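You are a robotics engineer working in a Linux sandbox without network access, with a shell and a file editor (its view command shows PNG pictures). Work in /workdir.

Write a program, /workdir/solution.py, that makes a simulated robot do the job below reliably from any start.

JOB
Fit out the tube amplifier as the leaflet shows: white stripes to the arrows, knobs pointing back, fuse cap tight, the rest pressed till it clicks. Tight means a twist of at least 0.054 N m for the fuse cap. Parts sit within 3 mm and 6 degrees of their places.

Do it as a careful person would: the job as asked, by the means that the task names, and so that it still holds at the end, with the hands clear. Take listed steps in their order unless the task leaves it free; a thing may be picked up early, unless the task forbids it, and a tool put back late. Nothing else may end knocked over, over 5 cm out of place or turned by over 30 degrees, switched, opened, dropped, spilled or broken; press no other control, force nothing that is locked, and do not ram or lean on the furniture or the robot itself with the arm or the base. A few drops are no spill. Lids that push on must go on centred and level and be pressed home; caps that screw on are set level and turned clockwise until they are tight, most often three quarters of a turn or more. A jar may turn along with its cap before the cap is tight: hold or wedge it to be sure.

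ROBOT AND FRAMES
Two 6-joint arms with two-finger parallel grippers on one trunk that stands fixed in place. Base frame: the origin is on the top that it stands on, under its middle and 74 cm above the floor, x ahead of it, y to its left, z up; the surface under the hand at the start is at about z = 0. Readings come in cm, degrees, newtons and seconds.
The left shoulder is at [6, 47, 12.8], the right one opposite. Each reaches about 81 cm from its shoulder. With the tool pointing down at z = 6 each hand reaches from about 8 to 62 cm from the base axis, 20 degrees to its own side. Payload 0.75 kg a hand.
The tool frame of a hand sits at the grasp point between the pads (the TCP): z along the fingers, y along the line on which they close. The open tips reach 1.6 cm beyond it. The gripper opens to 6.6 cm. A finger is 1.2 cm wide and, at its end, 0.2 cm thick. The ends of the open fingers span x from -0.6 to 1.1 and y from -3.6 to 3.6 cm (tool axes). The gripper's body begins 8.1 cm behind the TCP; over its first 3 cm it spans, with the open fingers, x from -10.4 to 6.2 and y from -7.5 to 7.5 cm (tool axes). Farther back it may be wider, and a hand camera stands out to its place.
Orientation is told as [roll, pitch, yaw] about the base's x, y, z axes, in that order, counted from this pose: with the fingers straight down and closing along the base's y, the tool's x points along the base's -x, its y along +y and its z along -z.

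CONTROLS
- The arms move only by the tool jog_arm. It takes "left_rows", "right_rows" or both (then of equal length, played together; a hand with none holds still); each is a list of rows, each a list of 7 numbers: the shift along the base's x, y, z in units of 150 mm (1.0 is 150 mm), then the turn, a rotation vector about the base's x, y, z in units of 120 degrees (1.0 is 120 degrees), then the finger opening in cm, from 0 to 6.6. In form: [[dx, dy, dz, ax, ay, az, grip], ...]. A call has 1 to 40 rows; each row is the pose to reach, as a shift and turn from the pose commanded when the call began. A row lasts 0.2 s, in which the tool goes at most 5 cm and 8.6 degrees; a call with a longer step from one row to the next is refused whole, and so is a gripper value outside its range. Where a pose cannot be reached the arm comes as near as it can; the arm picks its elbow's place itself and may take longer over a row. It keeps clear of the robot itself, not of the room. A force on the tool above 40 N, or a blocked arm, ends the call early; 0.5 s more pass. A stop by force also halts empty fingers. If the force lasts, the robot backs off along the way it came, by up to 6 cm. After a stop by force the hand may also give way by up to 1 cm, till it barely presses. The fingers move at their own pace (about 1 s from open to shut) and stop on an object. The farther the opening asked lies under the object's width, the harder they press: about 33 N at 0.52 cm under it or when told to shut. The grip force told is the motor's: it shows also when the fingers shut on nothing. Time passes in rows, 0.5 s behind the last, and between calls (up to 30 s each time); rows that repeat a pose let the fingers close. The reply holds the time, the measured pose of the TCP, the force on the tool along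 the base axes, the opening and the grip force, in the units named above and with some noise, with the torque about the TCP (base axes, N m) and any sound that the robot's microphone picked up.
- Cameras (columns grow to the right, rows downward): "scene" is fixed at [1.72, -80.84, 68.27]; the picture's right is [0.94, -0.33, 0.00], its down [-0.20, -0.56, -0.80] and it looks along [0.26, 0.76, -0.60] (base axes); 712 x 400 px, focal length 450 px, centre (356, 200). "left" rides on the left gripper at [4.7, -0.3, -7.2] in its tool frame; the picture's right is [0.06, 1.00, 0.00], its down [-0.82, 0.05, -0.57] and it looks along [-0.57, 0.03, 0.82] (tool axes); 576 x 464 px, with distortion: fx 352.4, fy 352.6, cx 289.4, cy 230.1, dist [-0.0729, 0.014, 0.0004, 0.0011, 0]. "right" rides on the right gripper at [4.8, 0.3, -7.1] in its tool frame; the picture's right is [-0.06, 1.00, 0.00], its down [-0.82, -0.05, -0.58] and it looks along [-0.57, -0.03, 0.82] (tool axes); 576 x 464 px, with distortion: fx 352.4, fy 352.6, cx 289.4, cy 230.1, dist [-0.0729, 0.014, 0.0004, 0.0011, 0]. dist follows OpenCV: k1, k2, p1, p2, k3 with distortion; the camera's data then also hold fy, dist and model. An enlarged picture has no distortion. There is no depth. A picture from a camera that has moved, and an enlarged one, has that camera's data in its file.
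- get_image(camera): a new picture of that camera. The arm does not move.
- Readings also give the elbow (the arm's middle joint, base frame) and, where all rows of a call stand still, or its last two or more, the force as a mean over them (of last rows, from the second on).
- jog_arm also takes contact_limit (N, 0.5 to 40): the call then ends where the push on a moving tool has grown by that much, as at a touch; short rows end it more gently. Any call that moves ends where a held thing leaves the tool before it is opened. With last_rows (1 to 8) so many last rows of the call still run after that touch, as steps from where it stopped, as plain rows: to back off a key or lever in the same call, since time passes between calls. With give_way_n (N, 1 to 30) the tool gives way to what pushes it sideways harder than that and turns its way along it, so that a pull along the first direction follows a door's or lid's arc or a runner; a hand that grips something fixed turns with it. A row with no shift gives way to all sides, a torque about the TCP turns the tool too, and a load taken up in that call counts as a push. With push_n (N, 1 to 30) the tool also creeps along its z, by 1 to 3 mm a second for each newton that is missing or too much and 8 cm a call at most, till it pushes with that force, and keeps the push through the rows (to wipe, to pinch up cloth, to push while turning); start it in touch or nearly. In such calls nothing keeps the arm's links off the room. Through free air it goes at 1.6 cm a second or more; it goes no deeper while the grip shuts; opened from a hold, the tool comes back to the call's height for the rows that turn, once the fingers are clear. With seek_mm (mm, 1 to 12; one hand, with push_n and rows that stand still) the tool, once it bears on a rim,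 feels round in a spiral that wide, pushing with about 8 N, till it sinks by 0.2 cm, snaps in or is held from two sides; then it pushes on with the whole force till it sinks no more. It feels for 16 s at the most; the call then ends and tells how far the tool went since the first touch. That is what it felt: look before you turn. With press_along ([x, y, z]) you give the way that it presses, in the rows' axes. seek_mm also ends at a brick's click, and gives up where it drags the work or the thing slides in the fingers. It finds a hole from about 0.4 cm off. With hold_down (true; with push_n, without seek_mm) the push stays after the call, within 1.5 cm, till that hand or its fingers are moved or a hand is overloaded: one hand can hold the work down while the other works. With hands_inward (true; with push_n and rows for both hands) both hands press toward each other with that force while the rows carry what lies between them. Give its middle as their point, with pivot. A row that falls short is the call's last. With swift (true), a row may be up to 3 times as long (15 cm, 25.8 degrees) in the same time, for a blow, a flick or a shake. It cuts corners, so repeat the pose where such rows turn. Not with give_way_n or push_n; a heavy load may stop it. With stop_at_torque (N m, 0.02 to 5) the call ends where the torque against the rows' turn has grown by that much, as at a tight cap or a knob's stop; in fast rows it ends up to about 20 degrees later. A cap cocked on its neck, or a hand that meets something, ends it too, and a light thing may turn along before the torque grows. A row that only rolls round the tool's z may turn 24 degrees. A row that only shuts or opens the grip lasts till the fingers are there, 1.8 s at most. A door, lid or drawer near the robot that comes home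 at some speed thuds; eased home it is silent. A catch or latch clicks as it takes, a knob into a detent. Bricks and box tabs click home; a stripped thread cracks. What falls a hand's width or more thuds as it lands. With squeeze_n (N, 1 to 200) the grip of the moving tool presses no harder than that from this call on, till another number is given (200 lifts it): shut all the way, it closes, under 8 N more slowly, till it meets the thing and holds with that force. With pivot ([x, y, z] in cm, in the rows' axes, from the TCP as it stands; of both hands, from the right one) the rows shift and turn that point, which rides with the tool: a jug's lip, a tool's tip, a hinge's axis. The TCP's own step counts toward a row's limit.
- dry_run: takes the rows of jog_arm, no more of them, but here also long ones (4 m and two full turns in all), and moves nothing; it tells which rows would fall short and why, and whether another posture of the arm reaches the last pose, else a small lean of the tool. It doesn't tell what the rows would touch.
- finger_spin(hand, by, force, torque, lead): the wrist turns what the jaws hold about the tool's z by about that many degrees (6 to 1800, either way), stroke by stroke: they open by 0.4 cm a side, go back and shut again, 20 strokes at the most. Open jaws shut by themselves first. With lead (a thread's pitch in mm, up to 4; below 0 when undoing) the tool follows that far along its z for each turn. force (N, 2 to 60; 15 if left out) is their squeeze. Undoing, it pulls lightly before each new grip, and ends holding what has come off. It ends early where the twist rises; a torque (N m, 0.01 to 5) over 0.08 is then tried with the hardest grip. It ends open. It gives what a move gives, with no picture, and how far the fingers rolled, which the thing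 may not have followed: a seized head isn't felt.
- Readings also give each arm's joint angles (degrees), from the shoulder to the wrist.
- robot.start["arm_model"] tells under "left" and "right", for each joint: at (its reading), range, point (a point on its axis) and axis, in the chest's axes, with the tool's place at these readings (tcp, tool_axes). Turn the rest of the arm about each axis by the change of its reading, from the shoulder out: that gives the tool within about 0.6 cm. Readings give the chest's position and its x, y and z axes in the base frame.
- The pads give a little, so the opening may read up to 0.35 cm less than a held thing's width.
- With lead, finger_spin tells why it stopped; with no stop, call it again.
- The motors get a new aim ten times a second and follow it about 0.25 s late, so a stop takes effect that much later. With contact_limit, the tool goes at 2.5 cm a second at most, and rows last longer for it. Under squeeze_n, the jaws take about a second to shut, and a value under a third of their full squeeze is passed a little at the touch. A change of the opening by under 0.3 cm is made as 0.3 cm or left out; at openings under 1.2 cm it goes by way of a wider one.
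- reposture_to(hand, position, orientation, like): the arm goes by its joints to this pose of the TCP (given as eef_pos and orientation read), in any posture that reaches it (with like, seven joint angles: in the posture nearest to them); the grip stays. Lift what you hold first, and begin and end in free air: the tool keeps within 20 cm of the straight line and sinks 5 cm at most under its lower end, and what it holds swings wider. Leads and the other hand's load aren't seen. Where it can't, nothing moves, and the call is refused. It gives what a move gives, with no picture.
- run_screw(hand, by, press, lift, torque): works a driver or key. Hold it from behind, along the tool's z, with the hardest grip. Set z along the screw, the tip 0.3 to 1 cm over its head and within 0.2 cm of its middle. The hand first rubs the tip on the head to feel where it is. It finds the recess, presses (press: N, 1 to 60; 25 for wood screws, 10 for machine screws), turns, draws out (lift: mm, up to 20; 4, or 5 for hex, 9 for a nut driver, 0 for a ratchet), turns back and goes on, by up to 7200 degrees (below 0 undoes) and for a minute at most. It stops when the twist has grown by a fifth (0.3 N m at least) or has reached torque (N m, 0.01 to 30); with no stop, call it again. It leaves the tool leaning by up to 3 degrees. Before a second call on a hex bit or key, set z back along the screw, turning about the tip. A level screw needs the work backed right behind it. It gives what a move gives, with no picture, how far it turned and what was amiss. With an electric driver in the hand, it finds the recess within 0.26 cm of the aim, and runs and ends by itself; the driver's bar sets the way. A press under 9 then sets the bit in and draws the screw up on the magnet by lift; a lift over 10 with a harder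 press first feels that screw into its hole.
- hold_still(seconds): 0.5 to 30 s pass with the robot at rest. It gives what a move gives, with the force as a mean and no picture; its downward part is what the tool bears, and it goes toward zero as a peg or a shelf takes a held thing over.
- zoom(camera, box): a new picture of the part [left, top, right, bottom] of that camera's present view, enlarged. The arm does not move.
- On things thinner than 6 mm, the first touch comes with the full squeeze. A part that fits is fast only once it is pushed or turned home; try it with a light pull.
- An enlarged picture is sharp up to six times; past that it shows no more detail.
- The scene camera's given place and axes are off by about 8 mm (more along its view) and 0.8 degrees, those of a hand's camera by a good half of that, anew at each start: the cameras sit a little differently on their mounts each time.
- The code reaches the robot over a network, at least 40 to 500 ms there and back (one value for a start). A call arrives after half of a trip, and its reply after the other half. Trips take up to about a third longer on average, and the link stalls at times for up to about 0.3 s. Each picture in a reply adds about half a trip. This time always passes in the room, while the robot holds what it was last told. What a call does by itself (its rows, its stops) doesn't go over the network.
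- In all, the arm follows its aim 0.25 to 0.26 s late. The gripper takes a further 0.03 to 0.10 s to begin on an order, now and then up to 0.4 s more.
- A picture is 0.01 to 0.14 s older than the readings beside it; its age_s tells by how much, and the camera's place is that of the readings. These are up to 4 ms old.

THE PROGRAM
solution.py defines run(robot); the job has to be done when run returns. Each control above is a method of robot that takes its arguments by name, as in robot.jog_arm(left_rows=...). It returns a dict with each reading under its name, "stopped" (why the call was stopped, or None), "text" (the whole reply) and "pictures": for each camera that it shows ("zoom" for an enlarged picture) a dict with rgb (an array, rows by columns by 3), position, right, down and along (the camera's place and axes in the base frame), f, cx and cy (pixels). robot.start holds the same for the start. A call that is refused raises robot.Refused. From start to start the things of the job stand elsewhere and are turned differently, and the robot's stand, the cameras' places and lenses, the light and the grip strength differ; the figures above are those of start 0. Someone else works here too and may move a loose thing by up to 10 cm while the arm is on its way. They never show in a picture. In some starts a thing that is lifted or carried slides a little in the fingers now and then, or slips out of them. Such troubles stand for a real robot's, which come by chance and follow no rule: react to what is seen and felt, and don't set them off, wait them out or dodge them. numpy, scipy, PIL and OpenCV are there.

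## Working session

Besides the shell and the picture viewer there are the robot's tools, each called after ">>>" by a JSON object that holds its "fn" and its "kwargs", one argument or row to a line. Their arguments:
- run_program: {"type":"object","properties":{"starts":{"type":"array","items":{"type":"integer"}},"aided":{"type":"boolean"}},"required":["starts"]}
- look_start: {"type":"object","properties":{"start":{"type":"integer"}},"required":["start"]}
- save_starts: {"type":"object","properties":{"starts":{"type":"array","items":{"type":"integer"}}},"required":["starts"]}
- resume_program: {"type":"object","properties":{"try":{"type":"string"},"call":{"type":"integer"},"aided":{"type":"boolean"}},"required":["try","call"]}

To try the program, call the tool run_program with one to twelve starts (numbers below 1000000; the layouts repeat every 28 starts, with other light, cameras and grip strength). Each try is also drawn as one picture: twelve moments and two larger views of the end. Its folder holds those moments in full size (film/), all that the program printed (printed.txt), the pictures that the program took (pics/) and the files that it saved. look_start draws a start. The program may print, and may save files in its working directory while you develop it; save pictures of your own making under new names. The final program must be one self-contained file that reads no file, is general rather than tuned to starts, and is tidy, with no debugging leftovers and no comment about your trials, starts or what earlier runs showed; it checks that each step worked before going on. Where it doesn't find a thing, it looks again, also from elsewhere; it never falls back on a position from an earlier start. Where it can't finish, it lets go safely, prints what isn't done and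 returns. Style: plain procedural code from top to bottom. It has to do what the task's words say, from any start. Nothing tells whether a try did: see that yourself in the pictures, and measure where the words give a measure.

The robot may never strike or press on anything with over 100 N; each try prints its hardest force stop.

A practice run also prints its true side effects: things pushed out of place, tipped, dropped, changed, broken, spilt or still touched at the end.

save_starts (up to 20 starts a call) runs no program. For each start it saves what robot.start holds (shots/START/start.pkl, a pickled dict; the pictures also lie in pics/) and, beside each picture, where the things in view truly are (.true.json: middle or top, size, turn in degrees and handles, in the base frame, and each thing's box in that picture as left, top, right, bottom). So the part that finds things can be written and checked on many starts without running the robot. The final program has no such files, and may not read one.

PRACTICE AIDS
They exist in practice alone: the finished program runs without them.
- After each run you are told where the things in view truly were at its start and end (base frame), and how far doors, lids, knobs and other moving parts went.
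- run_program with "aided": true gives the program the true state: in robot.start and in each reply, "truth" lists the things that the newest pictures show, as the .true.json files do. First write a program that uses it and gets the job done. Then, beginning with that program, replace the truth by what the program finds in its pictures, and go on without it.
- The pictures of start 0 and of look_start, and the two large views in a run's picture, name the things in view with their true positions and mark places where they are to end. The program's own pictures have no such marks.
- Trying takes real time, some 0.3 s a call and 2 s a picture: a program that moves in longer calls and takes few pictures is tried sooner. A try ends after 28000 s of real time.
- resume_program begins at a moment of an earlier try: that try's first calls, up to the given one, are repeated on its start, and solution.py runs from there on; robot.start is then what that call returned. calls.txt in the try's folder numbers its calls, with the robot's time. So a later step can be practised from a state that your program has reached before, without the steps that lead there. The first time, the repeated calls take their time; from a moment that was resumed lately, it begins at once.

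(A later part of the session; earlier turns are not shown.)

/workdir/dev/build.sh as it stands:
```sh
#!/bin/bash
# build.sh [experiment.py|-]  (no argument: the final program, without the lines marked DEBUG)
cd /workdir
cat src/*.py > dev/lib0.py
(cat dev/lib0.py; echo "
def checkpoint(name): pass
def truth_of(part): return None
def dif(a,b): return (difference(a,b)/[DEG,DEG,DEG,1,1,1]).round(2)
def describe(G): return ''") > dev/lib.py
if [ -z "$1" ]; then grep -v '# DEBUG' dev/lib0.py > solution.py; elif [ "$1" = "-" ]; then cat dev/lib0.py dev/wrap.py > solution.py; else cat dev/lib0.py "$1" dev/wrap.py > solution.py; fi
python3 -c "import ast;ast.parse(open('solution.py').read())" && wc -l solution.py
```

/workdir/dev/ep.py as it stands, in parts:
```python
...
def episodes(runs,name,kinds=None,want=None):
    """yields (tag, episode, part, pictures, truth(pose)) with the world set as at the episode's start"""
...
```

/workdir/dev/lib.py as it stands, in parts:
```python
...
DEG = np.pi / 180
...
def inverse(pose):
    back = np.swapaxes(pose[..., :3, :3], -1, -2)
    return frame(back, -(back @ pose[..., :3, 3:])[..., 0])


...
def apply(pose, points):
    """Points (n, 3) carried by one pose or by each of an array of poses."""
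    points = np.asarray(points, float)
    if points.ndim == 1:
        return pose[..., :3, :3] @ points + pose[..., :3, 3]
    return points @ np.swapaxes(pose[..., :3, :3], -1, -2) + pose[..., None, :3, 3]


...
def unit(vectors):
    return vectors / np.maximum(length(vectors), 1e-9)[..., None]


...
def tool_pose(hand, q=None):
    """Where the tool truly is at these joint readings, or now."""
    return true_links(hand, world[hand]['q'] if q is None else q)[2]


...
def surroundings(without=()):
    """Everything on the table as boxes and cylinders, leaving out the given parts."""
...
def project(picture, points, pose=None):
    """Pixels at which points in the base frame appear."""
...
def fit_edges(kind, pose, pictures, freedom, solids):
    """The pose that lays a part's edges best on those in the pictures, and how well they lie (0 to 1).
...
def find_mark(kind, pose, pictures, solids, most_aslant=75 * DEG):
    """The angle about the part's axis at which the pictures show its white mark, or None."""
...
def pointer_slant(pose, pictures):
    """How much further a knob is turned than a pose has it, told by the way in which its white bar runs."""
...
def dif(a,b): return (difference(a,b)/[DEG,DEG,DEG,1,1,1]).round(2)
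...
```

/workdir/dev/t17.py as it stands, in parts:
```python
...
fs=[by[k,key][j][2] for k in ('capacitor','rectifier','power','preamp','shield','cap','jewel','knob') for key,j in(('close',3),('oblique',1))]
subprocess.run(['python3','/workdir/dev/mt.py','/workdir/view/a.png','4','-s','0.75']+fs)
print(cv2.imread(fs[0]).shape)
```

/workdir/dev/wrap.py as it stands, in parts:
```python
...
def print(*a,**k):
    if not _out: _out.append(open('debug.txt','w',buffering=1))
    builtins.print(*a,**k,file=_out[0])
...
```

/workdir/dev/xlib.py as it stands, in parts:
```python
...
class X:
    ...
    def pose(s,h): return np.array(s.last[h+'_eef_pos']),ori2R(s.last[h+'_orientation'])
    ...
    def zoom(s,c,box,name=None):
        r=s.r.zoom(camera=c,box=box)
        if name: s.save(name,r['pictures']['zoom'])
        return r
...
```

>>> {"fn": "run_program", "kwargs": {
  "starts": [260,261,262,263,264,265,266,267,268]
}}

```text
start 260: the program ran to its end; ended at 2290 s after 900 calls; force stops 0; side effects: none; picture: runs/052_start260/film.png
truly, at the start (base frame, cm): amplifier chassis middle [22.5, 2.0, 5.9], turned -90.0 degrees; filter capacitor middle [3.1, 21.1, 1.8], turned -79.0 degrees; brown-based rectifier tube middle [32.5, 44.1, 2.1], turned 39.0 degrees; black-based power tube middle [37.5, 28.4, 1.6], turned 179.0 degrees; black-based power tube middle [6.5, 29.8, 1.6], turned 106.0 degrees; small preamp tube middle [37.5, 19.5, 1.0], turned -163.0 degrees; small preamp tube middle [40.2, 13.7, 1.0], turned 45.0 degrees; tube shield middle [39.6, -7.7, 1.4], turned -17.0 degrees; tube shield middle [14.8, -20.5, 1.4], turned -45.0 degrees; fuse cap middle [5.8, -15.8, 1.4], turned -97.0 degrees; pilot lamp jewel middle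 [9.3, -2.3, 0.9], turned -10.0 degrees; pointer knob middle [6.3, -27.7, 1.0], turned -38.0 degrees; pointer knob middle [0.0, -16.4, 1.0], turned -53.0 degrees; drilled tube block middle [24.0, 29.5, 1.0], turned -90.0 degrees; amplifier leaflet middle [56.0, 4.9, 13.3], turned -87.0 degrees
truly, at the end (base frame, cm): amplifier chassis middle [22.5, 2.0, 5.9], turned -90.0 degrees; glass fuse middle [16.5, 29.5, 2.0], turned -90.0 degrees; filter capacitor middle [29.3, -8.0, 9.5], turned -92.0 degrees; brown-based rectifier tube middle [22.3, -10.8, 11.3], turned -91.0 degrees; black-based power tube middle [22.3, 2.4, 10.1], turned -92.0 degrees; black-based power tube middle [22.3, -4.0, 10.1], turned -90.0 degrees; small preamp tube middle [22.3, 8.8, 8.1], turned 171.0 degrees; tube shield middle [37.7, -14.7, 1.4], turned 71.0 degrees; tube shield middle [22.3, 14.8, 8.2], turned -119.0 degrees; fuse cap middle [5.8, -15.8, 1.4], turned -97.0 degrees; pilot lamp jewel middle [9.3, -2.3, 0.9], turned -10.0 degrees; pointer knob middle [6.3, -27.7, 1.0], turned -38.0 degrees; drilled tube block middle [24.0, 29.5, 1.0], turned -90.0 degrees
power: the power slipped out of the fingers
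shield: the shield is not where it was
shield: the shield is not where it was
shield: the shield is not to be made out in the fingers
shield: the shield is not where it was
shield: the shield is not to be made out in the fingers
shield: the shield is not to be made out in the fingers
Not done: shield, fuse, cap, jewel, knob, knob

start 261: the program ran to its end; ended at 3210 s after 1274 calls; force stops 0; side effects: none; picture: runs/052_start261/film.png
truly, at the start (base frame, cm): amplifier chassis middle [17.5, 2.0, 5.9], turned -90.0 degrees; filter capacitor middle [1.6, 22.4, 1.8], turned 115.0 degrees; brown-based rectifier tube middle [34.6, -0.3, 2.1], turned 18.0 degrees; black-based power tube middle [35.0, 19.2, 1.6], turned -15.0 degrees; black-based power tube middle [33.8, 10.1, 1.6], turned 103.0 degrees; small preamp tube middle [32.1, 39.3, 1.0], turned -129.0 degrees; tube shield middle [37.4, -33.1, 1.4], turned 97.0 degrees; tube shield middle [15.0, -24.5, 1.4], turned -64.0 degrees; fuse cap middle [3.0, -28.7, 1.4], turned -12.0 degrees; pilot lamp jewel middle [4.3, -13.6, 0.9], turned 105.0 degrees; pointer knob middle [28.4, -18.7, 1.0], turned -136.0 degrees; pointer knob middle [22.5, -21.6, 1.0], turned 150.0 degrees; amplifier leaflet middle [50.8, -3.1, 13.3], turned -94.0 degrees; drilled tube block middle [21.9, 27.0, 1.0], turned -89.0 degrees
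truly, at the end (base frame, cm): amplifier chassis middle [17.5, 2.0, 5.9], turned -90.0 degrees; filter capacitor middle [24.3, -8.0, 9.5], turned -91.0 degrees; brown-based rectifier tube middle [17.3, -10.8, 11.3], turned -90.0 degrees; black-based power tube middle [17.3, 2.4, 10.1], turned -91.0 degrees; black-based power tube middle [17.3, -4.0, 10.1], turned -91.0 degrees; small preamp tube middle [17.3, 8.8, 8.1], turned 0.0 degrees; tube shield middle [17.3, 8.8, 8.2], turned -166.0 degrees; tube shield middle [17.3, 14.8, 8.2], turned 105.0 degrees; fuse cap middle [10.7, -9.2, 7.4], turned -140.0 degrees; pilot lamp jewel middle [10.7, -2.0, 6.3], turned -86.0 degrees; pointer knob middle [10.9, 6.0, 6.6], turned -89.0 degrees; pointer knob middle [10.9, 13.5, 6.6], turned -92.0 degrees; drilled tube block middle [21.8, 27.0, 1.0], turned -89.0 degrees
capacitor: the capacitor is no longer where it was seen
All parts are fitted.

start 262: the program ran to its end; ended at 3302 s after 1381 calls; force stops 0; side effects: none; picture: runs/052_start262/film.png
truly, at the start (base frame, cm): amplifier chassis middle [32.5, -8.0, 5.9], turned -90.0 degrees; filter capacitor middle [16.9, 35.3, 1.8], turned 95.0 degrees; brown-based rectifier tube middle [44.2, 34.6, 2.1], turned 42.0 degrees; black-based power tube middle [14.4, 16.6, 1.6], turned -176.0 degrees; black-based power tube middle [56.6, 18.0, 1.6], turned -46.0 degrees; small preamp tube middle [45.2, 10.0, 1.0], turned -142.0 degrees; small preamp tube middle [49.6, 6.5, 1.0], turned -4.0 degrees; tube shield middle [46.9, -27.7, 1.4], turned -105.0 degrees; tube shield middle [30.3, -34.6, 1.4], turned 77.0 degrees; fuse cap middle [17.9, -39.8, 1.4], turned 141.0 degrees; pilot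 lamp jewel middle [37.8, -31.4, 0.9], turned -108.0 degrees; pointer knob middle [49.5, -15.7, 1.0], turned -141.0 degrees; pointer knob middle [17.8, -29.9, 1.0], turned -143.0 degrees; drilled tube block middle [34.0, 19.5, 1.0], turned -90.0 degrees; amplifier leaflet middle [66.3, -11.3, 13.3], turned -90.0 degrees
truly, at the end (base frame, cm): amplifier chassis middle [32.5, -8.0, 5.9], turned -90.0 degrees; filter capacitor middle [39.3, -18.0, 9.5], turned -90.0 degrees; brown-based rectifier tube middle [32.3, -20.8, 11.3], turned -89.0 degrees; black-based power tube middle [32.3, -7.6, 10.1], turned -91.0 degrees; black-based power tube middle [32.3, -14.0, 10.1], turned -90.0 degrees; small preamp tube middle [32.3, -1.2, 8.1], turned -145.0 degrees; tube shield middle [32.3, 4.8, 8.2], turned 180.0 degrees; tube shield middle [32.3, -1.2, 8.2], turned -89.0 degrees; fuse cap middle [25.7, -19.2, 7.4], turned 82.0 degrees; pointer knob middle [25.9, -4.0, 6.6], turned -86.0 degrees; pointer knob middle [25.9, 3.5, 6.6], turned -90.0 degrees; drilled tube block middle [34.0, 19.5, 1.0], turned -90.0 degrees
power: the power is no longer where it was seen
All parts are fitted.

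start 263: the program ran to its end; ended at 3245 s after 1264 calls; force stops 0; side effects: none; picture: runs/052_start263/film.png
truly, at the start (base frame, cm): amplifier chassis middle [23.2, -4.9, 5.9], turned 91.0 degrees; filter capacitor middle [49.1, 32.4, 1.8], turned 134.0 degrees; brown-based rectifier tube middle [11.3, 32.1, 2.1], turned 116.0 degrees; black-based power tube middle [21.0, 41.0, 1.6], turned 131.0 degrees; black-based power tube middle [16.3, 19.0, 1.6], turned 149.0 degrees; small preamp tube middle [42.0, 15.9, 1.0], turned 27.0 degrees; small preamp tube middle [22.1, 19.5, 4.1], turned -90.0 degrees; tube shield middle [40.9, -12.8, 1.4], turned 163.0 degrees; tube shield middle [32.2, -29.4, 1.4], turned -81.0 degrees; pilot lamp jewel middle [47.8, -27.6, 0.9], turned 167.0 degrees; pointer knob middle [37.6, -3.1, 1.0], turned 153.0 degrees; pointer knob middle [18.1, -33.6, 1.0], turned -18.0 degrees; drilled tube block middle [29.0, 24.5, 1.0], turned -90.0 degrees; amplifier leaflet middle [58.0, -0.9, 13.3], turned -88.0 degrees
truly, at the end (base frame, cm): amplifier chassis middle [23.2, -4.9, 5.9], turned 91.0 degrees; filter capacitor middle [16.2, 5.0, 9.5], turned 91.0 degrees; brown-based rectifier tube middle [23.3, 7.9, 11.3], turned 91.0 degrees; black-based power tube middle [23.4, 1.1, 10.1], turned 90.0 degrees; black-based power tube middle [23.4, -5.3, 10.1], turned 89.0 degrees; tube shield middle [23.5, -11.7, 8.2], turned -14.0 degrees; tube shield middle [23.6, -17.7, 8.2], turned -59.0 degrees; fuse cap middle [29.9, 6.4, 7.4], turned 154.0 degrees; pilot lamp jewel middle [30.0, -0.8, 6.3], turned 122.0 degrees; pointer knob middle [30.0, -16.3, 6.6], turned 91.0 degrees; pointer knob middle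 [29.9, -8.8, 6.6], turned 91.0 degrees; drilled tube block middle [29.0, 24.7, 1.0], turned -91.0 degrees
cap: the cap is no longer where it was seen
All parts are fitted.

start 264: the program ran to its end; ended at 2971 s after 1184 calls; force stops 0; side effects: none; picture: runs/052_start264/film.png
truly, at the start (base frame, cm): amplifier chassis middle [29.5, -6.6, 5.9], turned -89.0 degrees; filter capacitor middle [35.9, 36.8, 1.8], turned -61.0 degrees; brown-based rectifier tube middle [53.3, 19.2, 2.1], turned -9.0 degrees; black-based power tube middle [46.3, -5.1, 1.6], turned -69.0 degrees; black-based power tube middle [39.5, 17.2, 5.5], turned 75.0 degrees; small preamp tube middle [18.5, 20.9, 1.0], turned 65.0 degrees; small preamp tube middle [30.6, 37.3, 1.0], turned 31.0 degrees; tube shield middle [47.7, -19.6, 1.4], turned -165.0 degrees; tube shield middle [12.1, -19.7, 1.4], turned -105.0 degrees; fuse cap middle [13.8, -33.7, 1.4], turned -94.0 degrees; pilot lamp jewel middle [21.0, -35.0, 0.9], turned 117.0 degrees; pointer knob middle [41.2, -29.8, 1.0], turned 165.0 degrees; pointer knob middle [28.6, -35.4, 1.0], turned -149.0 degrees; drilled tube block middle [32.7, 20.0, 1.0], turned -88.0 degrees; amplifier leaflet middle [65.3, -7.9, 13.3], turned -87.0 degrees
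truly, at the end (base frame, cm): amplifier chassis middle [29.5, -6.6, 5.9], turned -89.0 degrees; filter capacitor middle [36.5, -16.5, 9.5], turned -90.0 degrees; brown-based rectifier tube middle [29.6, -19.4, 11.3], turned -90.0 degrees; black-based power tube middle [29.4, -12.6, 10.1], turned -88.0 degrees; black-based power tube middle [29.3, -6.2, 10.1], turned -89.0 degrees; small preamp tube middle [29.1, 0.2, 8.1], turned -179.0 degrees; tube shield middle [29.1, 0.2, 8.2], turned -134.0 degrees; tube shield middle [29.0, 6.2, 8.2], turned 151.0 degrees; fuse cap middle [22.9, -18.0, 7.4], turned 52.0 degrees; pilot lamp jewel middle [22.8, -10.8, 6.3], turned 57.0 degrees; pointer knob middle [22.8, -2.8, 6.6], turned -86.0 degrees; pointer knob middle [22.6, 4.7, 6.6], turned -87.0 degrees; drilled tube block middle [32.7, 20.0, 1.0], turned -88.0 degrees
All parts are fitted.

start 265: the program ran to its end; ended at 3370 s after 1239 calls; force stops 0; side effects: none; picture: runs/052_start265/film.png
truly, at the start (base frame, cm): amplifier chassis middle [18.2, -7.8, 5.9], turned -93.0 degrees; filter capacitor middle [-2.6, 14.2, 1.8], turned 25.0 degrees; brown-based rectifier tube middle [33.6, 22.4, 2.1], turned -144.0 degrees; black-based power tube middle [24.4, 31.2, 1.6], turned 88.0 degrees; black-based power tube middle [-0.1, 25.8, 1.6], turned -130.0 degrees; small preamp tube middle [20.6, 33.9, 1.0], turned -168.0 degrees; small preamp tube middle [6.2, 7.7, 1.0], turned 142.0 degrees; tube shield middle [26.3, -41.8, 1.4], turned 161.0 degrees; tube shield middle [32.7, -29.3, 1.4], turned -170.0 degrees; fuse cap middle [39.7, -44.9, 1.4], turned 2.0 degrees; pilot lamp jewel middle [-0.8, -8.6, 0.9], turned 0.0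 degrees; pointer knob middle [24.9, -28.5, 1.0], turned 120.0 degrees; pointer knob middle [2.5, -30.8, 1.0], turned -43.0 degrees; amplifier leaflet middle [50.8, -4.9, 13.3], turned -89.0 degrees; drilled tube block middle [19.0, 19.5, 1.0], turned -90.0 degrees
truly, at the end (base frame, cm): amplifier chassis middle [18.2, -7.8, 5.9], turned -93.0 degrees; filter capacitor middle [24.5, -18.1, 9.5], turned -95.0 degrees; brown-based rectifier tube middle [17.3, -20.5, 11.3], turned -94.0 degrees; black-based power tube middle [18.1, -7.3, 10.1], turned -93.0 degrees; black-based power tube middle [17.7, -13.7, 10.1], turned -92.0 degrees; tube shield middle [18.8, 5.0, 8.2], turned -49.0 degrees; tube shield middle [18.4, -1.0, 8.2], turned 161.0 degrees; fuse cap middle [10.8, -18.5, 7.4], turned -21.0 degrees; pilot lamp jewel middle [11.2, -11.3, 6.3], turned -171.0 degrees; pointer knob middle [12.3, 4.1, 6.6], turned -93.0 degrees; pointer knob middle [11.9, -3.4, 6.6], turned -92.0 degrees; drilled tube block middle [19.0, 19.6, 1.0], turned -90.0 degrees
jewel: the jewel is no longer where it was seen
All parts are fitted.

start 266: the program ran to its end; ended at 3064 s after 1238 calls; force stops 0; side effects: none; picture: runs/052_start266/film.png
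truly, at the start (base frame, cm): amplifier chassis middle [21.0, -9.1, 5.9], turned -88.0 degrees; filter capacitor middle [-1.8, 23.9, 1.8], turned 115.0 degrees; brown-based rectifier tube middle [39.6, 9.8, 2.1], turned -14.0 degrees; black-based power tube middle [8.3, 20.4, 1.6], turned -14.0 degrees; black-based power tube middle [15.7, 32.1, 1.6], turned 59.0 degrees; small preamp tube middle [21.7, 10.8, 1.0], turned 170.0 degrees; small preamp tube middle [7.4, 13.4, 1.0], turned 34.0 degrees; tube shield middle [33.4, -30.6, 1.4], turned -114.0 degrees; tube shield middle [36.9, -4.1, 1.4], turned 47.0 degrees; fuse cap middle [15.2, -33.5, 1.4], turned -107.0 degrees; pilot lamp jewel middle [37.4, -37.7, 0.9], turned 162.0 degrees; pointer knob middle [27.4, -40.2, 1.0], turned -75.0 degrees; pointer knob middle [7.2, -31.9, 1.0], turned -151.0 degrees; drilled tube block middle [24.0, 19.5, 1.0], turned -90.0 degrees; amplifier leaflet middle [55.7, -11.5, 13.3], turned -90.0 degrees
truly, at the end (base frame, cm): amplifier chassis middle [21.0, -9.1, 5.9], turned -88.0 degrees; filter capacitor middle [28.1, -18.8, 9.5], turned -89.0 degrees; brown-based rectifier tube middle [21.2, -21.9, 11.3], turned -88.0 degrees; black-based power tube middle [20.8, -8.7, 10.1], turned -89.0 degrees; black-based power tube middle [21.0, -15.1, 10.1], turned -89.0 degrees; small preamp tube middle [20.6, -2.3, 8.1], turned 17.0 degrees; tube shield middle [20.4, 3.7, 8.2], turned -179.0 degrees; tube shield middle [20.6, -2.3, 8.2], turned -178.0 degrees; fuse cap middle [14.6, -20.5, 7.4], turned 134.0 degrees; pilot lamp jewel middle [14.4, -13.3, 6.3], turned 2.0 degrees; pointer knob middle [14.1, 2.2, 6.6], turned -89.0 degrees; pointer knob middle [14.3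, -5.3, 6.6], turned -84.0 degrees; drilled tube block middle [24.0, 19.5, 1.0], turned -90.0 degrees
All parts are fitted.

start 267: the program ran to its end; ended at 2921 s after 1218 calls; force stops 0; side effects: none; picture: runs/052_start267/film.png
truly, at the start (base frame, cm): amplifier chassis middle [25.7, -6.7, 5.9], turned -94.0 degrees; filter capacitor middle [31.4, 29.1, 1.8], turned -107.0 degrees; brown-based rectifier tube middle [45.1, 1.7, 2.1], turned -54.0 degrees; black-based power tube middle [22.4, 37.6, 1.6], turned -178.0 degrees; black-based power tube middle [42.1, 21.5, 1.6], turned -19.0 degrees; small preamp tube middle [41.0, 8.5, 1.0], turned 131.0 degrees; small preamp tube middle [38.4, 28.4, 1.0], turned 143.0 degrees; tube shield middle [46.4, -10.7, 1.4], turned -137.0 degrees; tube shield middle [2.8, -28.3, 1.4], turned 49.0 degrees; fuse cap middle [34.6, -40.1, 1.4], turned 167.0 degrees; pilot lamp jewel middle [39.3, -34.7, 0.9], turned 151.0 degrees; pointer knob middle [28.8, -31.2, 1.0], turned -51.0 degrees; pointer knob middle [22.8, -32.6, 1.0], turned 25.0 degrees; drilled tube block middle [29.0, 19.5, 1.0], turned -90.0 degrees; amplifier leaflet middle [61.0, -10.2, 13.3], turned -90.0 degrees
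truly, at the end (base frame, cm): amplifier chassis middle [25.7, -6.7, 5.9], turned -94.0 degrees; filter capacitor middle [31.9, -17.1, 9.5], turned -95.0 degrees; brown-based rectifier tube middle [24.7, -19.5, 11.3], turned -94.0 degrees; black-based power tube middle [25.5, -6.3, 10.1], turned -93.0 degrees; black-based power tube middle [25.1, -12.7, 10.1], turned -95.0 degrees; small preamp tube middle [25.9, 0.1, 8.1], turned -3.0 degrees; tube shield middle [26.3, 6.1, 8.2], turned 176.0 degrees; tube shield middle [25.9, 0.1, 8.2], turned 176.0 degrees; fuse cap middle [18.2, -17.4, 7.4], turned 155.0 degrees; pilot lamp jewel middle [18.7, -10.3, 6.3], turned 141.0 degrees; pointer knob middle [19.4, -2.3, 6.6], turned -93.0 degrees; pointer knob middle [19.8, 5.2, 6.6], turned -92.0 degrees; drilled tube block middle [29.0, 19.5, 1.0], turned -90.0 degrees
All parts are fitted.

start 268: the program ran to its end; ended at 3240 s after 1368 calls; force stops 0; side effects: none; picture: runs/052_start268/film.png
truly, at the start (base frame, cm): amplifier chassis middle [27.5, -3.0, 5.9], turned -90.0 degrees; filter capacitor middle [49.6, 15.2, 1.8], turned -177.0 degrees; brown-based rectifier tube middle [46.9, 33.8, 2.1], turned -134.0 degrees; black-based power tube middle [33.5, 39.6, 1.6], turned -43.0 degrees; black-based power tube middle [0.7, 10.5, 1.6], turned 116.0 degrees; small preamp tube middle [14.2, 4.7, 1.0], turned 73.0 degrees; small preamp tube middle [52.4, 26.6, 1.1], turned -33.0 degrees; tube shield middle [11.6, -3.5, 1.4], turned 152.0 degrees; tube shield middle [10.4, -16.6, 1.4], turned 99.0 degrees; fuse cap middle [18.3, -34.3, 1.4], turned -82.0 degrees; pilot lamp jewel middle [0.6, -18.5, 0.9], turned -64.0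 degrees; pointer knob middle [41.0, -24.9, 1.0], turned 137.0 degrees; pointer knob middle [29.9, -28.7, 1.0], turned -5.0 degrees; drilled tube block middle [29.0, 24.5, 1.0], turned -90.0 degrees; amplifier leaflet middle [61.0, -13.4, 13.3], turned -92.0 degrees
truly, at the end (base frame, cm): amplifier chassis middle [27.5, -3.0, 5.9], turned -90.0 degrees; filter capacitor middle [34.4, -13.0, 9.5], turned -90.0 degrees; brown-based rectifier tube middle [27.3, -15.8, 11.3], turned -90.0 degrees; black-based power tube middle [27.3, -2.6, 10.1], turned -90.0 degrees; black-based power tube middle [27.3, -9.0, 10.1], turned -90.0 degrees; small preamp tube middle [27.3, 3.8, 8.1], turned 53.0 degrees; tube shield middle [27.3, 3.8, 8.2], turned -144.0 degrees; tube shield middle [27.3, 9.8, 8.2], turned -165.0 degrees; fuse cap middle [20.7, -14.2, 7.4], turned 30.0 degrees; pilot lamp jewel middle [20.7, -7.0, 6.3], turned -145.0 degrees; pointer knob middle [20.9, 1.0, 6.6], turned -90.0 degrees; pointer knob middle [20.9, 8.5, 6.6], turned -91.0 degrees; drilled tube block middle [29.0, 24.5, 1.0], turned -90.0 degrees
shield: the shield stops 0.6 cm from its seat
shield: the shield stops 0.7 cm from its seat
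shield: there is no place to set the shield down
All parts are fitted.
```

```bash
cd /workdir && ls runs/052_start260 runs/052_start260/film | head -30; ls runs/052_start260/pics | wc -l; tail -5 runs/052_start260/calls.txt | cut -c1-300; cat runs/052_start260/printed.txt; ls runs/052_start260/pics/*.png | tail -60 | xargs -n1 basename | tr '\n' ' '; cat dev/mont.py
```

```text
runs/052_start260:
calls.txt
film
film.png
pics
printed.txt
solution.py

runs/052_start260/film:
00_0s.png
01_57s.png
02_119s.png
03_228s.png
04_356s.png
05_559s.png
06_769s.png
07_1008s.png
08_1243s.png
09_1541s.png
10_1897s.png
11_2290s.png
340
896 2280.5 s jog_arm
897 2281.9 s jog_arm
898 2284.3 s jog_arm
899 2288.8 s jog_arm
900 2290.4 s jog_arm
power: the power slipped out of the fingers
shield: the shield is not where it was
shield: the shield is not where it was
shield: the shield is not to be made out in the fingers
shield: the shield is not where it was
shield: the shield is not to be made out in the fingers
shield: the shield is not to be made out in the fingers
Not done: shield, fuse, cap, jewel, knob, knob
550_zoom.png 574_zoom.png 577_zoom.png 583_zoom.png 600_zoom.png 606_zoom.png 607_zoom.png 635_zoom.png 639_zoom.png 644_zoom.png 658_zoom.png 662_zoom.png 663_zoom.png 670_zoom.png 686_zoom.png 689_zoom.png 690_zoom.png 716_zoom.png 718_zoom.png 721_zoom.png 733_zoom.png 735_zoom.png 736_zoom.png 772_zoom.png 774_zoom.png 778_zoom.png 794_zoom.png 797_zoom.png 798_zoom.png 805_zoom.png 811_left.png 814_left.png 825_zoom.png 829_zoom.png 830_zoom.png 839_zoom.png 843_left.png 846_left.png 854_zoom.png 860_zoom.png 861_zoom.png 867_left.png 869_left.png 874_zoom.png 876_zoom.png 877_zoom.png 884_zoom.png 890_left.png 892_left.png 903_zoom.png 908_zoom.png 909_zoom.png 916_left.png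 918_left.png 928_zoom.png 932_zoom.png 933_zoom.png 944_zoom.png 948_zoom.png 949_zoom.png import pickle, numpy as np, cv2, json
for k in range(0,28,6):
    ims=[]
    for s in range(k,k+6):
        d=pickle.load(open(f'shots/{s}/start.pkl','rb'))
        im=d['pictures']['scene']['rgb'][:,:,::-1].copy()
        cv2.putText(im,str(s),(10,30),0,1,(0,255,255),2)
        ims.append(im)
    M=np.vstack([np.hstack(ims[i:i+2]) for i in range(0,6,2)])
    cv2.imwrite(f'view/m{k}.png',M)
for s in range(40):
    T={}
    al=[]
    for c in ['scene','left','right']:
        for t in json.load(open(f'shots/{s}/pics/000_{c}.true.json'))['things']:
            key=(t['name'],tuple(t['centre']))
            T[key]=t
    d=pickle.load(open(f'shots/{s}/start.pkl','rb'))
    print('---',s,d['pictures']['scene']['position'],d['pictures']['scene']['f'],d['left_eef_pos'],d['right_eef_pos'], d['chest position'])
    if s<6 or s in(28,29):
      for k,t in sorted(T.items()): print('   ',t['name'],t['centre'],t['size'],t['yaw'],t['tilt'])
```

View /workdir/runs/052_start260/film.png

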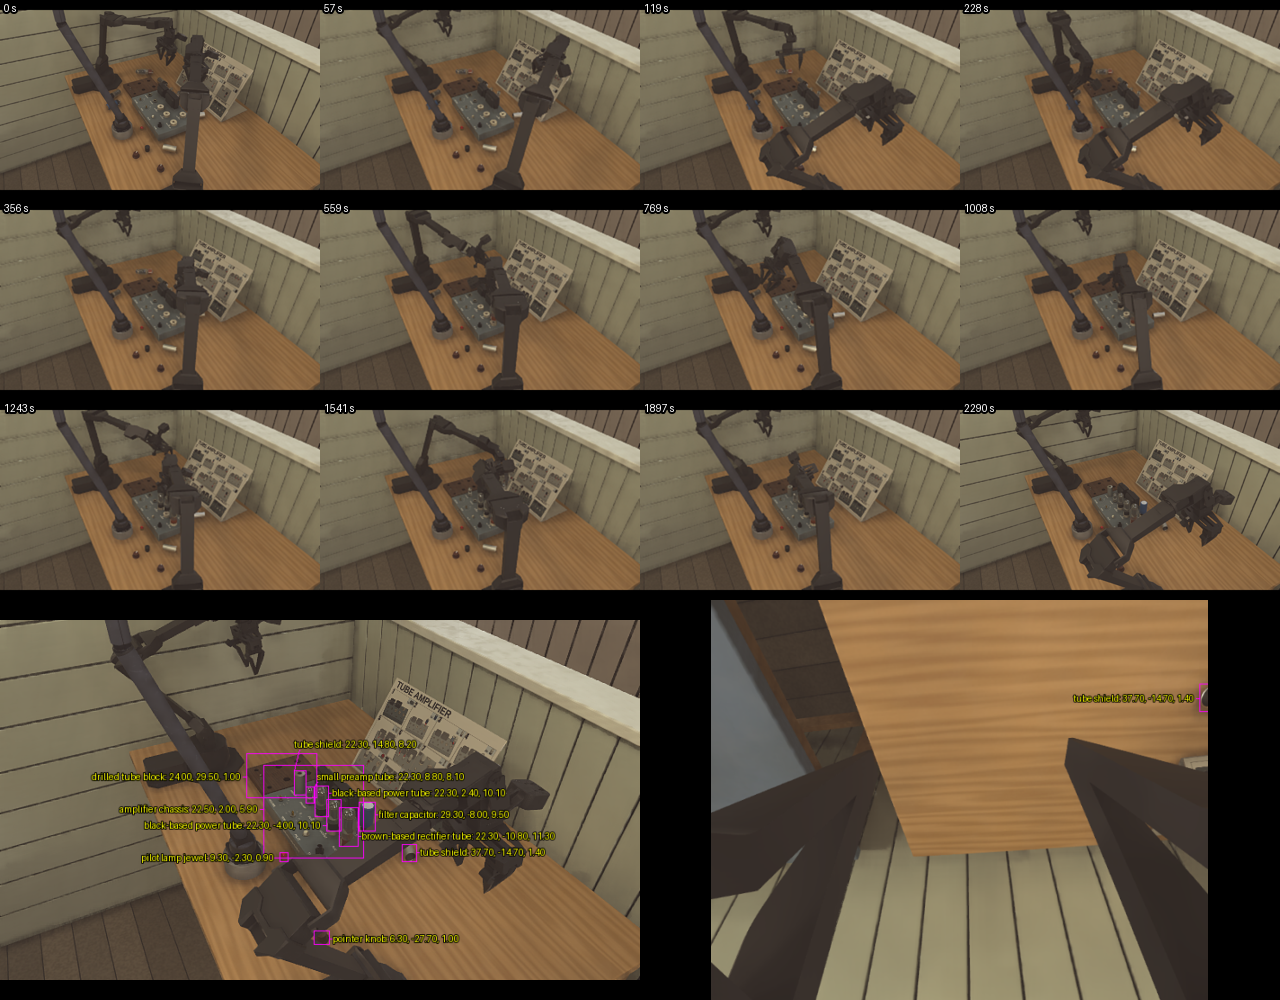

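```bash
cd /workdir && cat > dev/pm.py <<'E'
"""pm.py RUN first last [cols] [w]: montage of the program's pictures"""
import sys,glob,cv2,numpy as np
run,a,b=sys.argv[1],int(sys.argv[2]),int(sys.argv[3]); cols=int(sys.argv[4]) if len(sys.argv)>4 else 6; w=int(sys.argv[5]) if len(sys.argv)>5 else 220
F=[f for f in sorted(glob.glob(f'/workdir/runs/{run}/pics/*zoom.png'),key=lambda f:int(f.split('/')[-1].split('_')[0])) if a<=int(f.split('/')[-1].split('_')[0])<=b]
I=[cv2.putText(cv2.resize(cv2.imread(f),(w,w*464//576),interpolation=cv2.INTER_AREA),f.split('/')[-1].split('_')[0],(3,14),0,.5,(0,255,255),1) for f in F]
I+=[0*I[0]]*(-len(I)%cols); cv2.imwrite('/workdir/view/a.png',np.vstack([np.hstack(I[i:i+cols]) for i in range(0,len(I),cols)]))
E
rm -f view/a.png; python3 dev/pm.py 052_start260 716 949 7 200; cat runs/052_start260/pics/805_zoom.json
```

```text
{"position": [26.76, 24.1, 22.7], "right": [0.5476, 0.3522, -0.7591], "down": [0.7106, 0.2833, 0.644], "along": [0.4419, -0.892, -0.0951], "f": 838.7, "cx": 300.9, "cy": 489.5, "age_s": 0.019}
```

View /workdir/view/a.png

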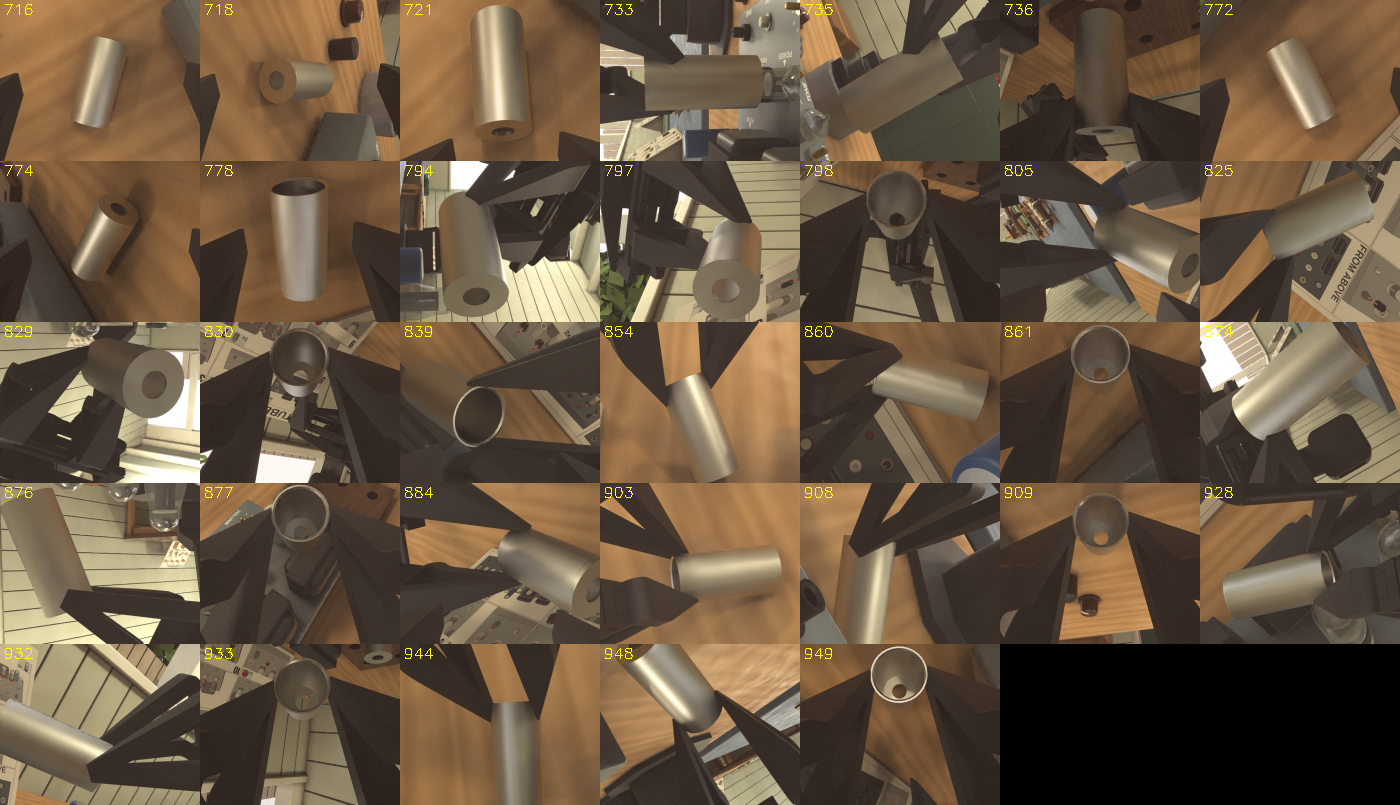

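```bash
cd /workdir && dev/build.sh -
```

```text
2671 solution.py
```

>>> {"fn": "run_program", "kwargs": {
  "starts": [260,268],
  "aided": true
}}

```text
start 260: the program ran to its end; ended at 2964 s after 1237 calls; force stops 0; side effects: none; picture: runs/053_start260/film.png
truly, at the start (base frame, cm): amplifier chassis middle [22.5, 2.0, 5.9], turned -90.0 degrees; filter capacitor middle [3.1, 21.1, 1.8], turned -79.0 degrees; brown-based rectifier tube middle [32.5, 44.1, 2.1], turned 39.0 degrees; black-based power tube middle [37.5, 28.4, 1.6], turned 179.0 degrees; black-based power tube middle [6.5, 29.8, 1.6], turned 106.0 degrees; small preamp tube middle [37.5, 19.5, 1.0], turned -163.0 degrees; small preamp tube middle [40.2, 13.7, 1.0], turned 45.0 degrees; tube shield middle [39.6, -7.7, 1.4], turned -17.0 degrees; tube shield middle [14.8, -20.5, 1.4], turned -45.0 degrees; fuse cap middle [5.8, -15.8, 1.4], turned -97.0 degrees; pilot lamp jewel middle [9.3, -2.3, 0.9], turned -10.0 degrees; pointer knob middle [6.3, -27.7, 1.0], turned -38.0 degrees; pointer knob middle [0.0, -16.4, 1.0], turned -53.0 degrees; drilled tube block middle [24.0, 29.5, 1.0], turned -90.0 degrees; amplifier leaflet middle [56.0, 4.9, 13.3], turned -87.0 degrees
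truly, at the end (base frame, cm): amplifier chassis middle [22.5, 2.0, 5.9], turned -90.0 degrees; filter capacitor middle [29.3, -8.0, 9.5], turned -90.0 degrees; brown-based rectifier tube middle [22.3, -10.8, 11.3], turned -91.0 degrees; black-based power tube middle [22.3, 2.4, 10.1], turned -91.0 degrees; black-based power tube middle [22.3, -4.0, 10.1], turned -89.0 degrees; small preamp tube middle [22.3, 8.8, 8.1], turned -179.0 degrees; tube shield middle [22.3, 8.8, 8.2], turned -16.0 degrees; tube shield middle [22.3, 14.8, 8.2], turned -120.0 degrees; fuse cap middle [15.7, -9.2, 7.4], turned -20.0 degrees; pilot lamp jewel middle [15.7, -2.0, 6.3], turned -45.0 degrees; pointer knob middle [15.9, 6.0, 6.6], turned -90.0 degrees; pointer knob middle [15.9, 13.5, 6.6], turned -95.0 degrees; drilled tube block middle [24.0, 29.5, 1.0], turned -90.0 degrees
jewel: the right arm fell short of its aim | All parts are fitted. | calls 1238 cpu 207 rss 311

start 268: the program ran to its end; ended at 3065 s after 1295 calls; force stops 0; side effects: none; picture: runs/053_start268/film.png
truly, at the start (base frame, cm): amplifier chassis middle [27.5, -3.0, 5.9], turned -90.0 degrees; filter capacitor middle [49.6, 15.2, 1.8], turned -177.0 degrees; brown-based rectifier tube middle [46.9, 33.8, 2.1], turned -134.0 degrees; black-based power tube middle [33.5, 39.6, 1.6], turned -43.0 degrees; black-based power tube middle [0.7, 10.5, 1.6], turned 116.0 degrees; small preamp tube middle [14.2, 4.7, 1.0], turned 73.0 degrees; small preamp tube middle [52.4, 26.6, 1.1], turned -33.0 degrees; tube shield middle [11.6, -3.5, 1.4], turned 152.0 degrees; tube shield middle [10.4, -16.6, 1.4], turned 99.0 degrees; fuse cap middle [18.3, -34.3, 1.4], turned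 -82.0 degrees; pilot lamp jewel middle [0.6, -18.5, 0.9], turned -64.0 degrees; pointer knob middle [41.0, -24.9, 1.0], turned 137.0 degrees; pointer knob middle [29.9, -28.7, 1.0], turned -5.0 degrees; drilled tube block middle [29.0, 24.5, 1.0], turned -90.0 degrees; amplifier leaflet middle [61.0, -13.4, 13.3], turned -92.0 degrees
truly, at the end (base frame, cm): amplifier chassis middle [27.5, -3.0, 5.9], turned -90.0 degrees; filter capacitor middle [34.3, -13.0, 9.5], turned -90.0 degrees; brown-based rectifier tube middle [27.3, -15.8, 11.3], turned -90.0 degrees; black-based power tube middle [27.3, -2.6, 10.1], turned -91.0 degrees; black-based power tube middle [27.3, -9.0, 10.1], turned -90.0 degrees; small preamp tube middle [27.3, 3.8, 8.1], turned 36.0 degrees; tube shield middle [27.3, 3.8, 8.2], turned -14.0 degrees; tube shield middle [27.3, 9.8, 8.2], turned -165.0 degrees; fuse cap middle [20.7, -14.2, 7.4], turned -47.0 degrees; pilot lamp jewel middle [20.7, -7.0, 6.3], turned 50.0 degrees; pointer knob middle [20.9, 1.0, 6.6], turned -90.0 degrees; pointer knob middle [20.9, 8.5, 6.6], turned -91.0 degrees; drilled tube block middle [29.0, 24.5, 1.0], turned -90.0 degrees
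cap: the cap is not where it was | All parts are fitted. | calls 1296 cpu 226 rss 334
```

```bash
cd /workdir && sed -n '/== jewel 0/,$p' runs/053_start260/debug.txt | grep -v checkpoint | cut -c1-210; echo; sed -n '/== cap 0/,/== jewel/p' runs/053_start268/debug.txt | grep -v -E 'checkpoint|twist' | cut -c1-160 | head -24
```

```text
== jewel 0
  rest fit 0.9 [ 0.06  0.12 -0.01] t0 y-10
  pick left h1.2/t0/a20 0.6 9.0
  relook 0.89 [-0.07  0.15  0.  ]
  hover left 0.5
  [1047 jog_arm] None right hand out of reach, approached as far as the arm can: row 2 (row 2: the arm would meet the other arm; short by 0.8 cm and 3.0 degrees)
jewel: the right arm fell short of its aim
== jewel 1
  chassis [8] [ 0.    0.    0.04  0.02 -0.01  0.  ]
  hover left 0.5
  held 0.78 None [-0.79 -1.71  0.12  0.12 -0.06  0.01] [ 0.15 -0.02 -0.02] t0 y-45
   1.80:1(0.23) 
   1.04:-0 0.74:1(0.15) 0.44:1 0.17:3 
     dab [-0. -0.] [-0.03  0.01  0.17]
  [1082 jog_arm] None heard: snap
   0.17:3 0.15:6 0.14:12 0.12:14 0.08:16 0.00:20 CLICK
== knob 0
  rest fit 0.85 [ 0.12  0.05 -0.05] t0 y-53
  pick right h1.4/t30/a30 1.2 1.9
  relook 0.88 [-0.01 -0.01  0.02]
  hover right 1.0
  held 0.74 3.4 [ 1.53 -5.16 -0.32  0.09  0.1  -0.06] [0.14 0.06 0.04] t0 y-90
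   2.37:0(0.49) 
   1.43:1 1.39:-0 1.34:-0(0.12) 0.99:1 0.47:0 
     dab [-0. -0.] [0.05 0.07 0.47]
  [1140 jog_arm] None heard: snap
   0.47:0 0.22:3 0.22:2 0.22:6 0.16:7 0.10:12 0.10:13 0.09:14 0.08:20 0.08:23 0.08:20 -0.04:26 CLICK
  stands 0.8 [-0.95 -0.13 -3.67  0.04  0.04  0.04] [ 0.06  0.04 -0.04] t0 y-95
== knob 0
  rest fit 0.84 [ 0.11  0.11 -0.03] t0 y-38
  pick right h1.4/t0/a345 1.2 0.8
  relook 0.85 [ 0.04  0.07 -0.01]
  hover right 0.3
  held 0.81 0.7 [-0.42 -1.94 -0.12 -0.05  0.03  0.05] [ 0.13  0.   -0.07] t1 y-90
   2.67:1(0.42) 
   1.40:-2 1.31:1 1.13:1 0.64:0 
     dab [-0. -0.] [-0.03 -0.01  0.64]
  [1194 jog_arm] None heard: snap
   0.64:0 0.28:4 0.26:8 0.24:7 0.26:8 0.19:11 0.18:16 0.09:20 CLICK
  stands 0.74 [-0.17  0.3  -1.09  0.09  0.02  0.02] [ 0.    0.08 -0.02] t0 y-90
== capacitor 0
  stands 0.85 [ 0.2   0.13 -0.    0.   -0.02 -0.05] [0.09 0.13 0.05] t0 y-90
== rectifier 0
  stands 0.76 [ 0.49  0.23 -0.   -0.02  0.03  0.  ] [ 0.1   0.12 -0.  ] t0 y-91
== power 0
  stands 0.7 [-0.58  0.12 -1.49  0.11  0.06 -0.05] [-0.02  0.   -0.  ] t0 y-91
== power 0
  stands 0.74 [ 0.48  0.11  1.42 -0.03  0.04  0.02] [ 0.12  0.09 -0.07] t0 y-89
== letting go 0
All parts are fitted.
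calls 1238 cpu 207

== cap 0
  rest fit 0.75 [0.16 0.09 0.07] t0 y-82
  pick right h2.0/t0/a0 1.2 0.7
  relook 0.19 [-0.12  0.13  0.02]
cap: the cap is not where it was
== cap 1
  chassis [14, 15, 12, 15] [0.   0.   0.01 0.01 0.01 0.  ]
  rest fit 0.77 [0.04 0.1  0.08] t0 y-84
  pick right h2.0/t15/a0 1.2 6.4
  relook 0.92 [-0.01 -0.02 -0.02]
  set down [10.  -5.3  0. ] 1.0 0
  held 0.82 None [-0.17 -0.54  0.   -0.05 -0.01  0.14] [ 0.14  0.03 -0.14] t0 y-59
   0.90:-1 0.44:1 0.13:4 0.13:10 
  rest fit 0.76 [0.09 0.08 0.06] t0 y-60
  pick right h2.0/t0/a315 1.2 0.7
  relook 0.78 [ 0.01 -0.06 -0.06]
  hover right 0.4
  held 0.81 None [-0.57 -0.3  -0.24 -0.04  0.08  0.14] [ 0.11  0.03 -0.02] t0 y-48
   3.67:-0(0.25) 
   2.55:-2 2.32:1 2.03:1 1.68:1(0.20) 
     dab [-0. -0.] [-0.19 -0.05  1.68]
   1.68:1(0.20) 
   1.44:1 1.23:2 0.80:2 0.59:1 
     dab [-0. -0.] [-0.01  0.08  0.59]
```

```bash
cd /workdir && cat dev/t89.py; for r in runs/046_* runs/050_* runs/053_*; do sed -n '/== knob 0/,$p' $r/debug.txt | grep -E '^(  held|  stands|  pulled|  no click|  top|== knob)' | awk -v r=${r#runs/} '/== knob/{printf "\n%s", r} /held/{printf " h:%s/%s", $3, $NF} /stands/{if (n++<99) printf " S"} /top/{printf " TOP"} /pulled/{printf " PULL"}' ; done | head -60 | cut -c1-120
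```

```text
from data import *
import glob,re
for run in sorted(glob.glob('/workdir/runs/04[2-6]_*')):
    if not glob.glob(run+'/episodes.pkl'): continue
    LOG=pickle.load(open(run+'/log.pkl','rb'))[0]
    ch=[t for e in LOG if isinstance(e[2],dict) for t in e[2].get('truth') or [] if 'chassis' in t['name']]
    if not ch: continue
    yaw=ch[-1]['yaw']
    seq=[(i,t['tilt'],round((t['yaw']-yaw+180)%360-180)) for i,e in enumerate(LOG) if isinstance(e[2],dict) for t in e[2].get('truth') or [] if t['name'].startswith('filter') and 9.3<t['centre'][2]<9.75]
    out=[s for k,s in enumerate(seq) if k==0 or s[1:]!=seq[k-1][1:]]
    L=open(run+'/debug.txt').read().split('\n'); kn=[]; cur=None;last=None
    for l in L:
        if l.startswith('== '): cur=l.split()[1]
        if cur=='knob' and l.startswith('  held'): last=l
        if cur=='knob' and l.startswith('  stands') and last and ' y' in last and ' y' in l:
            w=lambda s:round((float(s.split(' y')[-1])-yaw+180)%360-180)
            d=float(re.findall(r'\[(.*?)\]',l)[0].split()[2])
            kn.append(f"prior{w(last):+d} corr{last.split()[2]} end{w(l):+d} saw{d:+.1f}"); last=None
    print(run[-12:],out[:4],out[-1:],'|',' ; '.join(kn))

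046_start159 h:-0.4/y89 S
046_start159 h:0.6/y94 h:-0.5/y88 S S S S S
046_start160 h:0.0/y100 S
046_start160 h:-1.4/y98 S S S S S
046_start162 h:-0.1/y-147 h:1.5/y178 S
046_start162 h:-0.2/y178 S S S S S
046_start163 h:1.1/y-87 h:0.5/y-91 S
046_start163 h:0.4/y-90 S S S S S
046_start164 h:-1.2/y96 h:0.7/y-90 S
046_start164 h:1.1/y-89 S S S S S
046_start166 h:1.8/y-92 S
046_start166 h:-0.9/y-92 S S S S S
046_start174
046_start174 h:1.0/y-89 S
046_start174 h:-2.9/y-89 S S S S S
046_start177 h:-1.4/y-90 S
046_start177 h:-0.3/y-90 S S S S S
046_start179 h:-0.3/y91 S
046_start179 h:2.4/y93 S S S S S
050_start225 h:0.3/y-90 S
050_start225 h:0.7/y-89 S S S S S
050_start229 h:0.5/y-89 S
050_start229 h:-1.5/y-90 S S S S S
050_start231 h:0.5/y-89 S
050_start231 h:0.6/y-89 S S S S S
050_start238 h:-0.0/y-88 S
050_start238 h:0.7/y-88 S S S S S
050_start239 h:0.6/y-94 S
050_start239 h:0.7/y-93 S S S S S
050_start241 h:0.9/y-96 S
050_start241 h:-0.3/y-97 S S S S S
050_start242 h:-0.0/y-89 S
050_start242 h:-0.1/y-89 S S S S S
050_start245 h:0.7/y-91 S
050_start245 h:1.2/y-92 S S S S S
050_start251 h:-3.8/y-97 S
050_start251 h:1.5/y-94 S S S S S
053_start260 h:3.4/y-90 S
053_start260 h:0.7/y-90 S S S S S
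053_start268 h:-0.5/y-90 S
053_start268 h:0.9/y-89 S S S S S
```

```bash
cd /workdir/dev && cat > t113.py <<'E'
from ep import *
import lib
I=[]
for tag,e,part,P,truth in episodes('053_*','measure_held',['knob']):
    after=e['after'][e['index'][0]]; holder=part['holder']; tool=tool_pose(holder,P[-1]['stance'][holder][0])
    for p in P: p['pose']=tool@inverse(tool_pose(holder,p['stance'][holder][0]))@p['pose']
    pose0=tool@part['in_tool']; pose=tool@after['in_tool']; S=surroundings()
    out=[]
    for p in P:
        a=find_mark('knob',pose,[p],S,80*DEG); own=fit_edges('knob',pose,[p],np.diag([0.5*DEG]*3+[0.05]*3),S)[0]
        out.append(f"{a and round(a/DEG,1)} sl{pointer_slant(pose,[p])/DEG:.1f} fac{unit(p['pose'][:3,3]-pose[:3,3])@pose[:3,2]:.2f}")
        im=p['rgb'][:,:,::-1].copy()
        for r in (0,.45,1.15): cv2.circle(im,tuple(project(p,apply(pose,(r,0,2.03))).round().astype(int).tolist()),2,(0,0,255),-1)
        I.append(cv2.resize(im,(432,348),interpolation=cv2.INTER_AREA))
    print(tag,dif(pose0,pose),out)
cv2.imwrite('../view/a.png',np.vstack([np.hstack(I[i:i+3]) for i in range(0,6,3)]))
E
rm -f ../view/a.png; OMP_NUM_THREADS=1 python3 t113.py
```

```text
053/260:1109 [ 1.37 -5.24  3.06  0.09  0.1  -0.06] ['0.0 sl-0.0 fac0.72', '-3.5 sl0.0 fac0.60', '-3.4 sl0.0 fac0.68']
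053/260:1170 [-0.42 -1.94  0.53 -0.05  0.03  0.05] ['-0.0 sl0.0 fac0.76', '-0.3 sl-0.1 fac0.80', '0.1 sl0.2 fac0.91']
053/268:1173 [ 0.52 -1.97 -0.24 -0.    0.02 -0.18] ['0.8 sl0.7 fac0.77', '-0.2 sl-0.1 fac0.43', '-0.4 sl-0.4 fac0.96']
053/268:1231 [-0.86  1.15  0.65 -0.12  0.01 -0.02] ['0.1 sl0.1 fac0.68', '0.3 sl0.8 fac0.66', '-0.2 sl-0.1 fac0.89']
```

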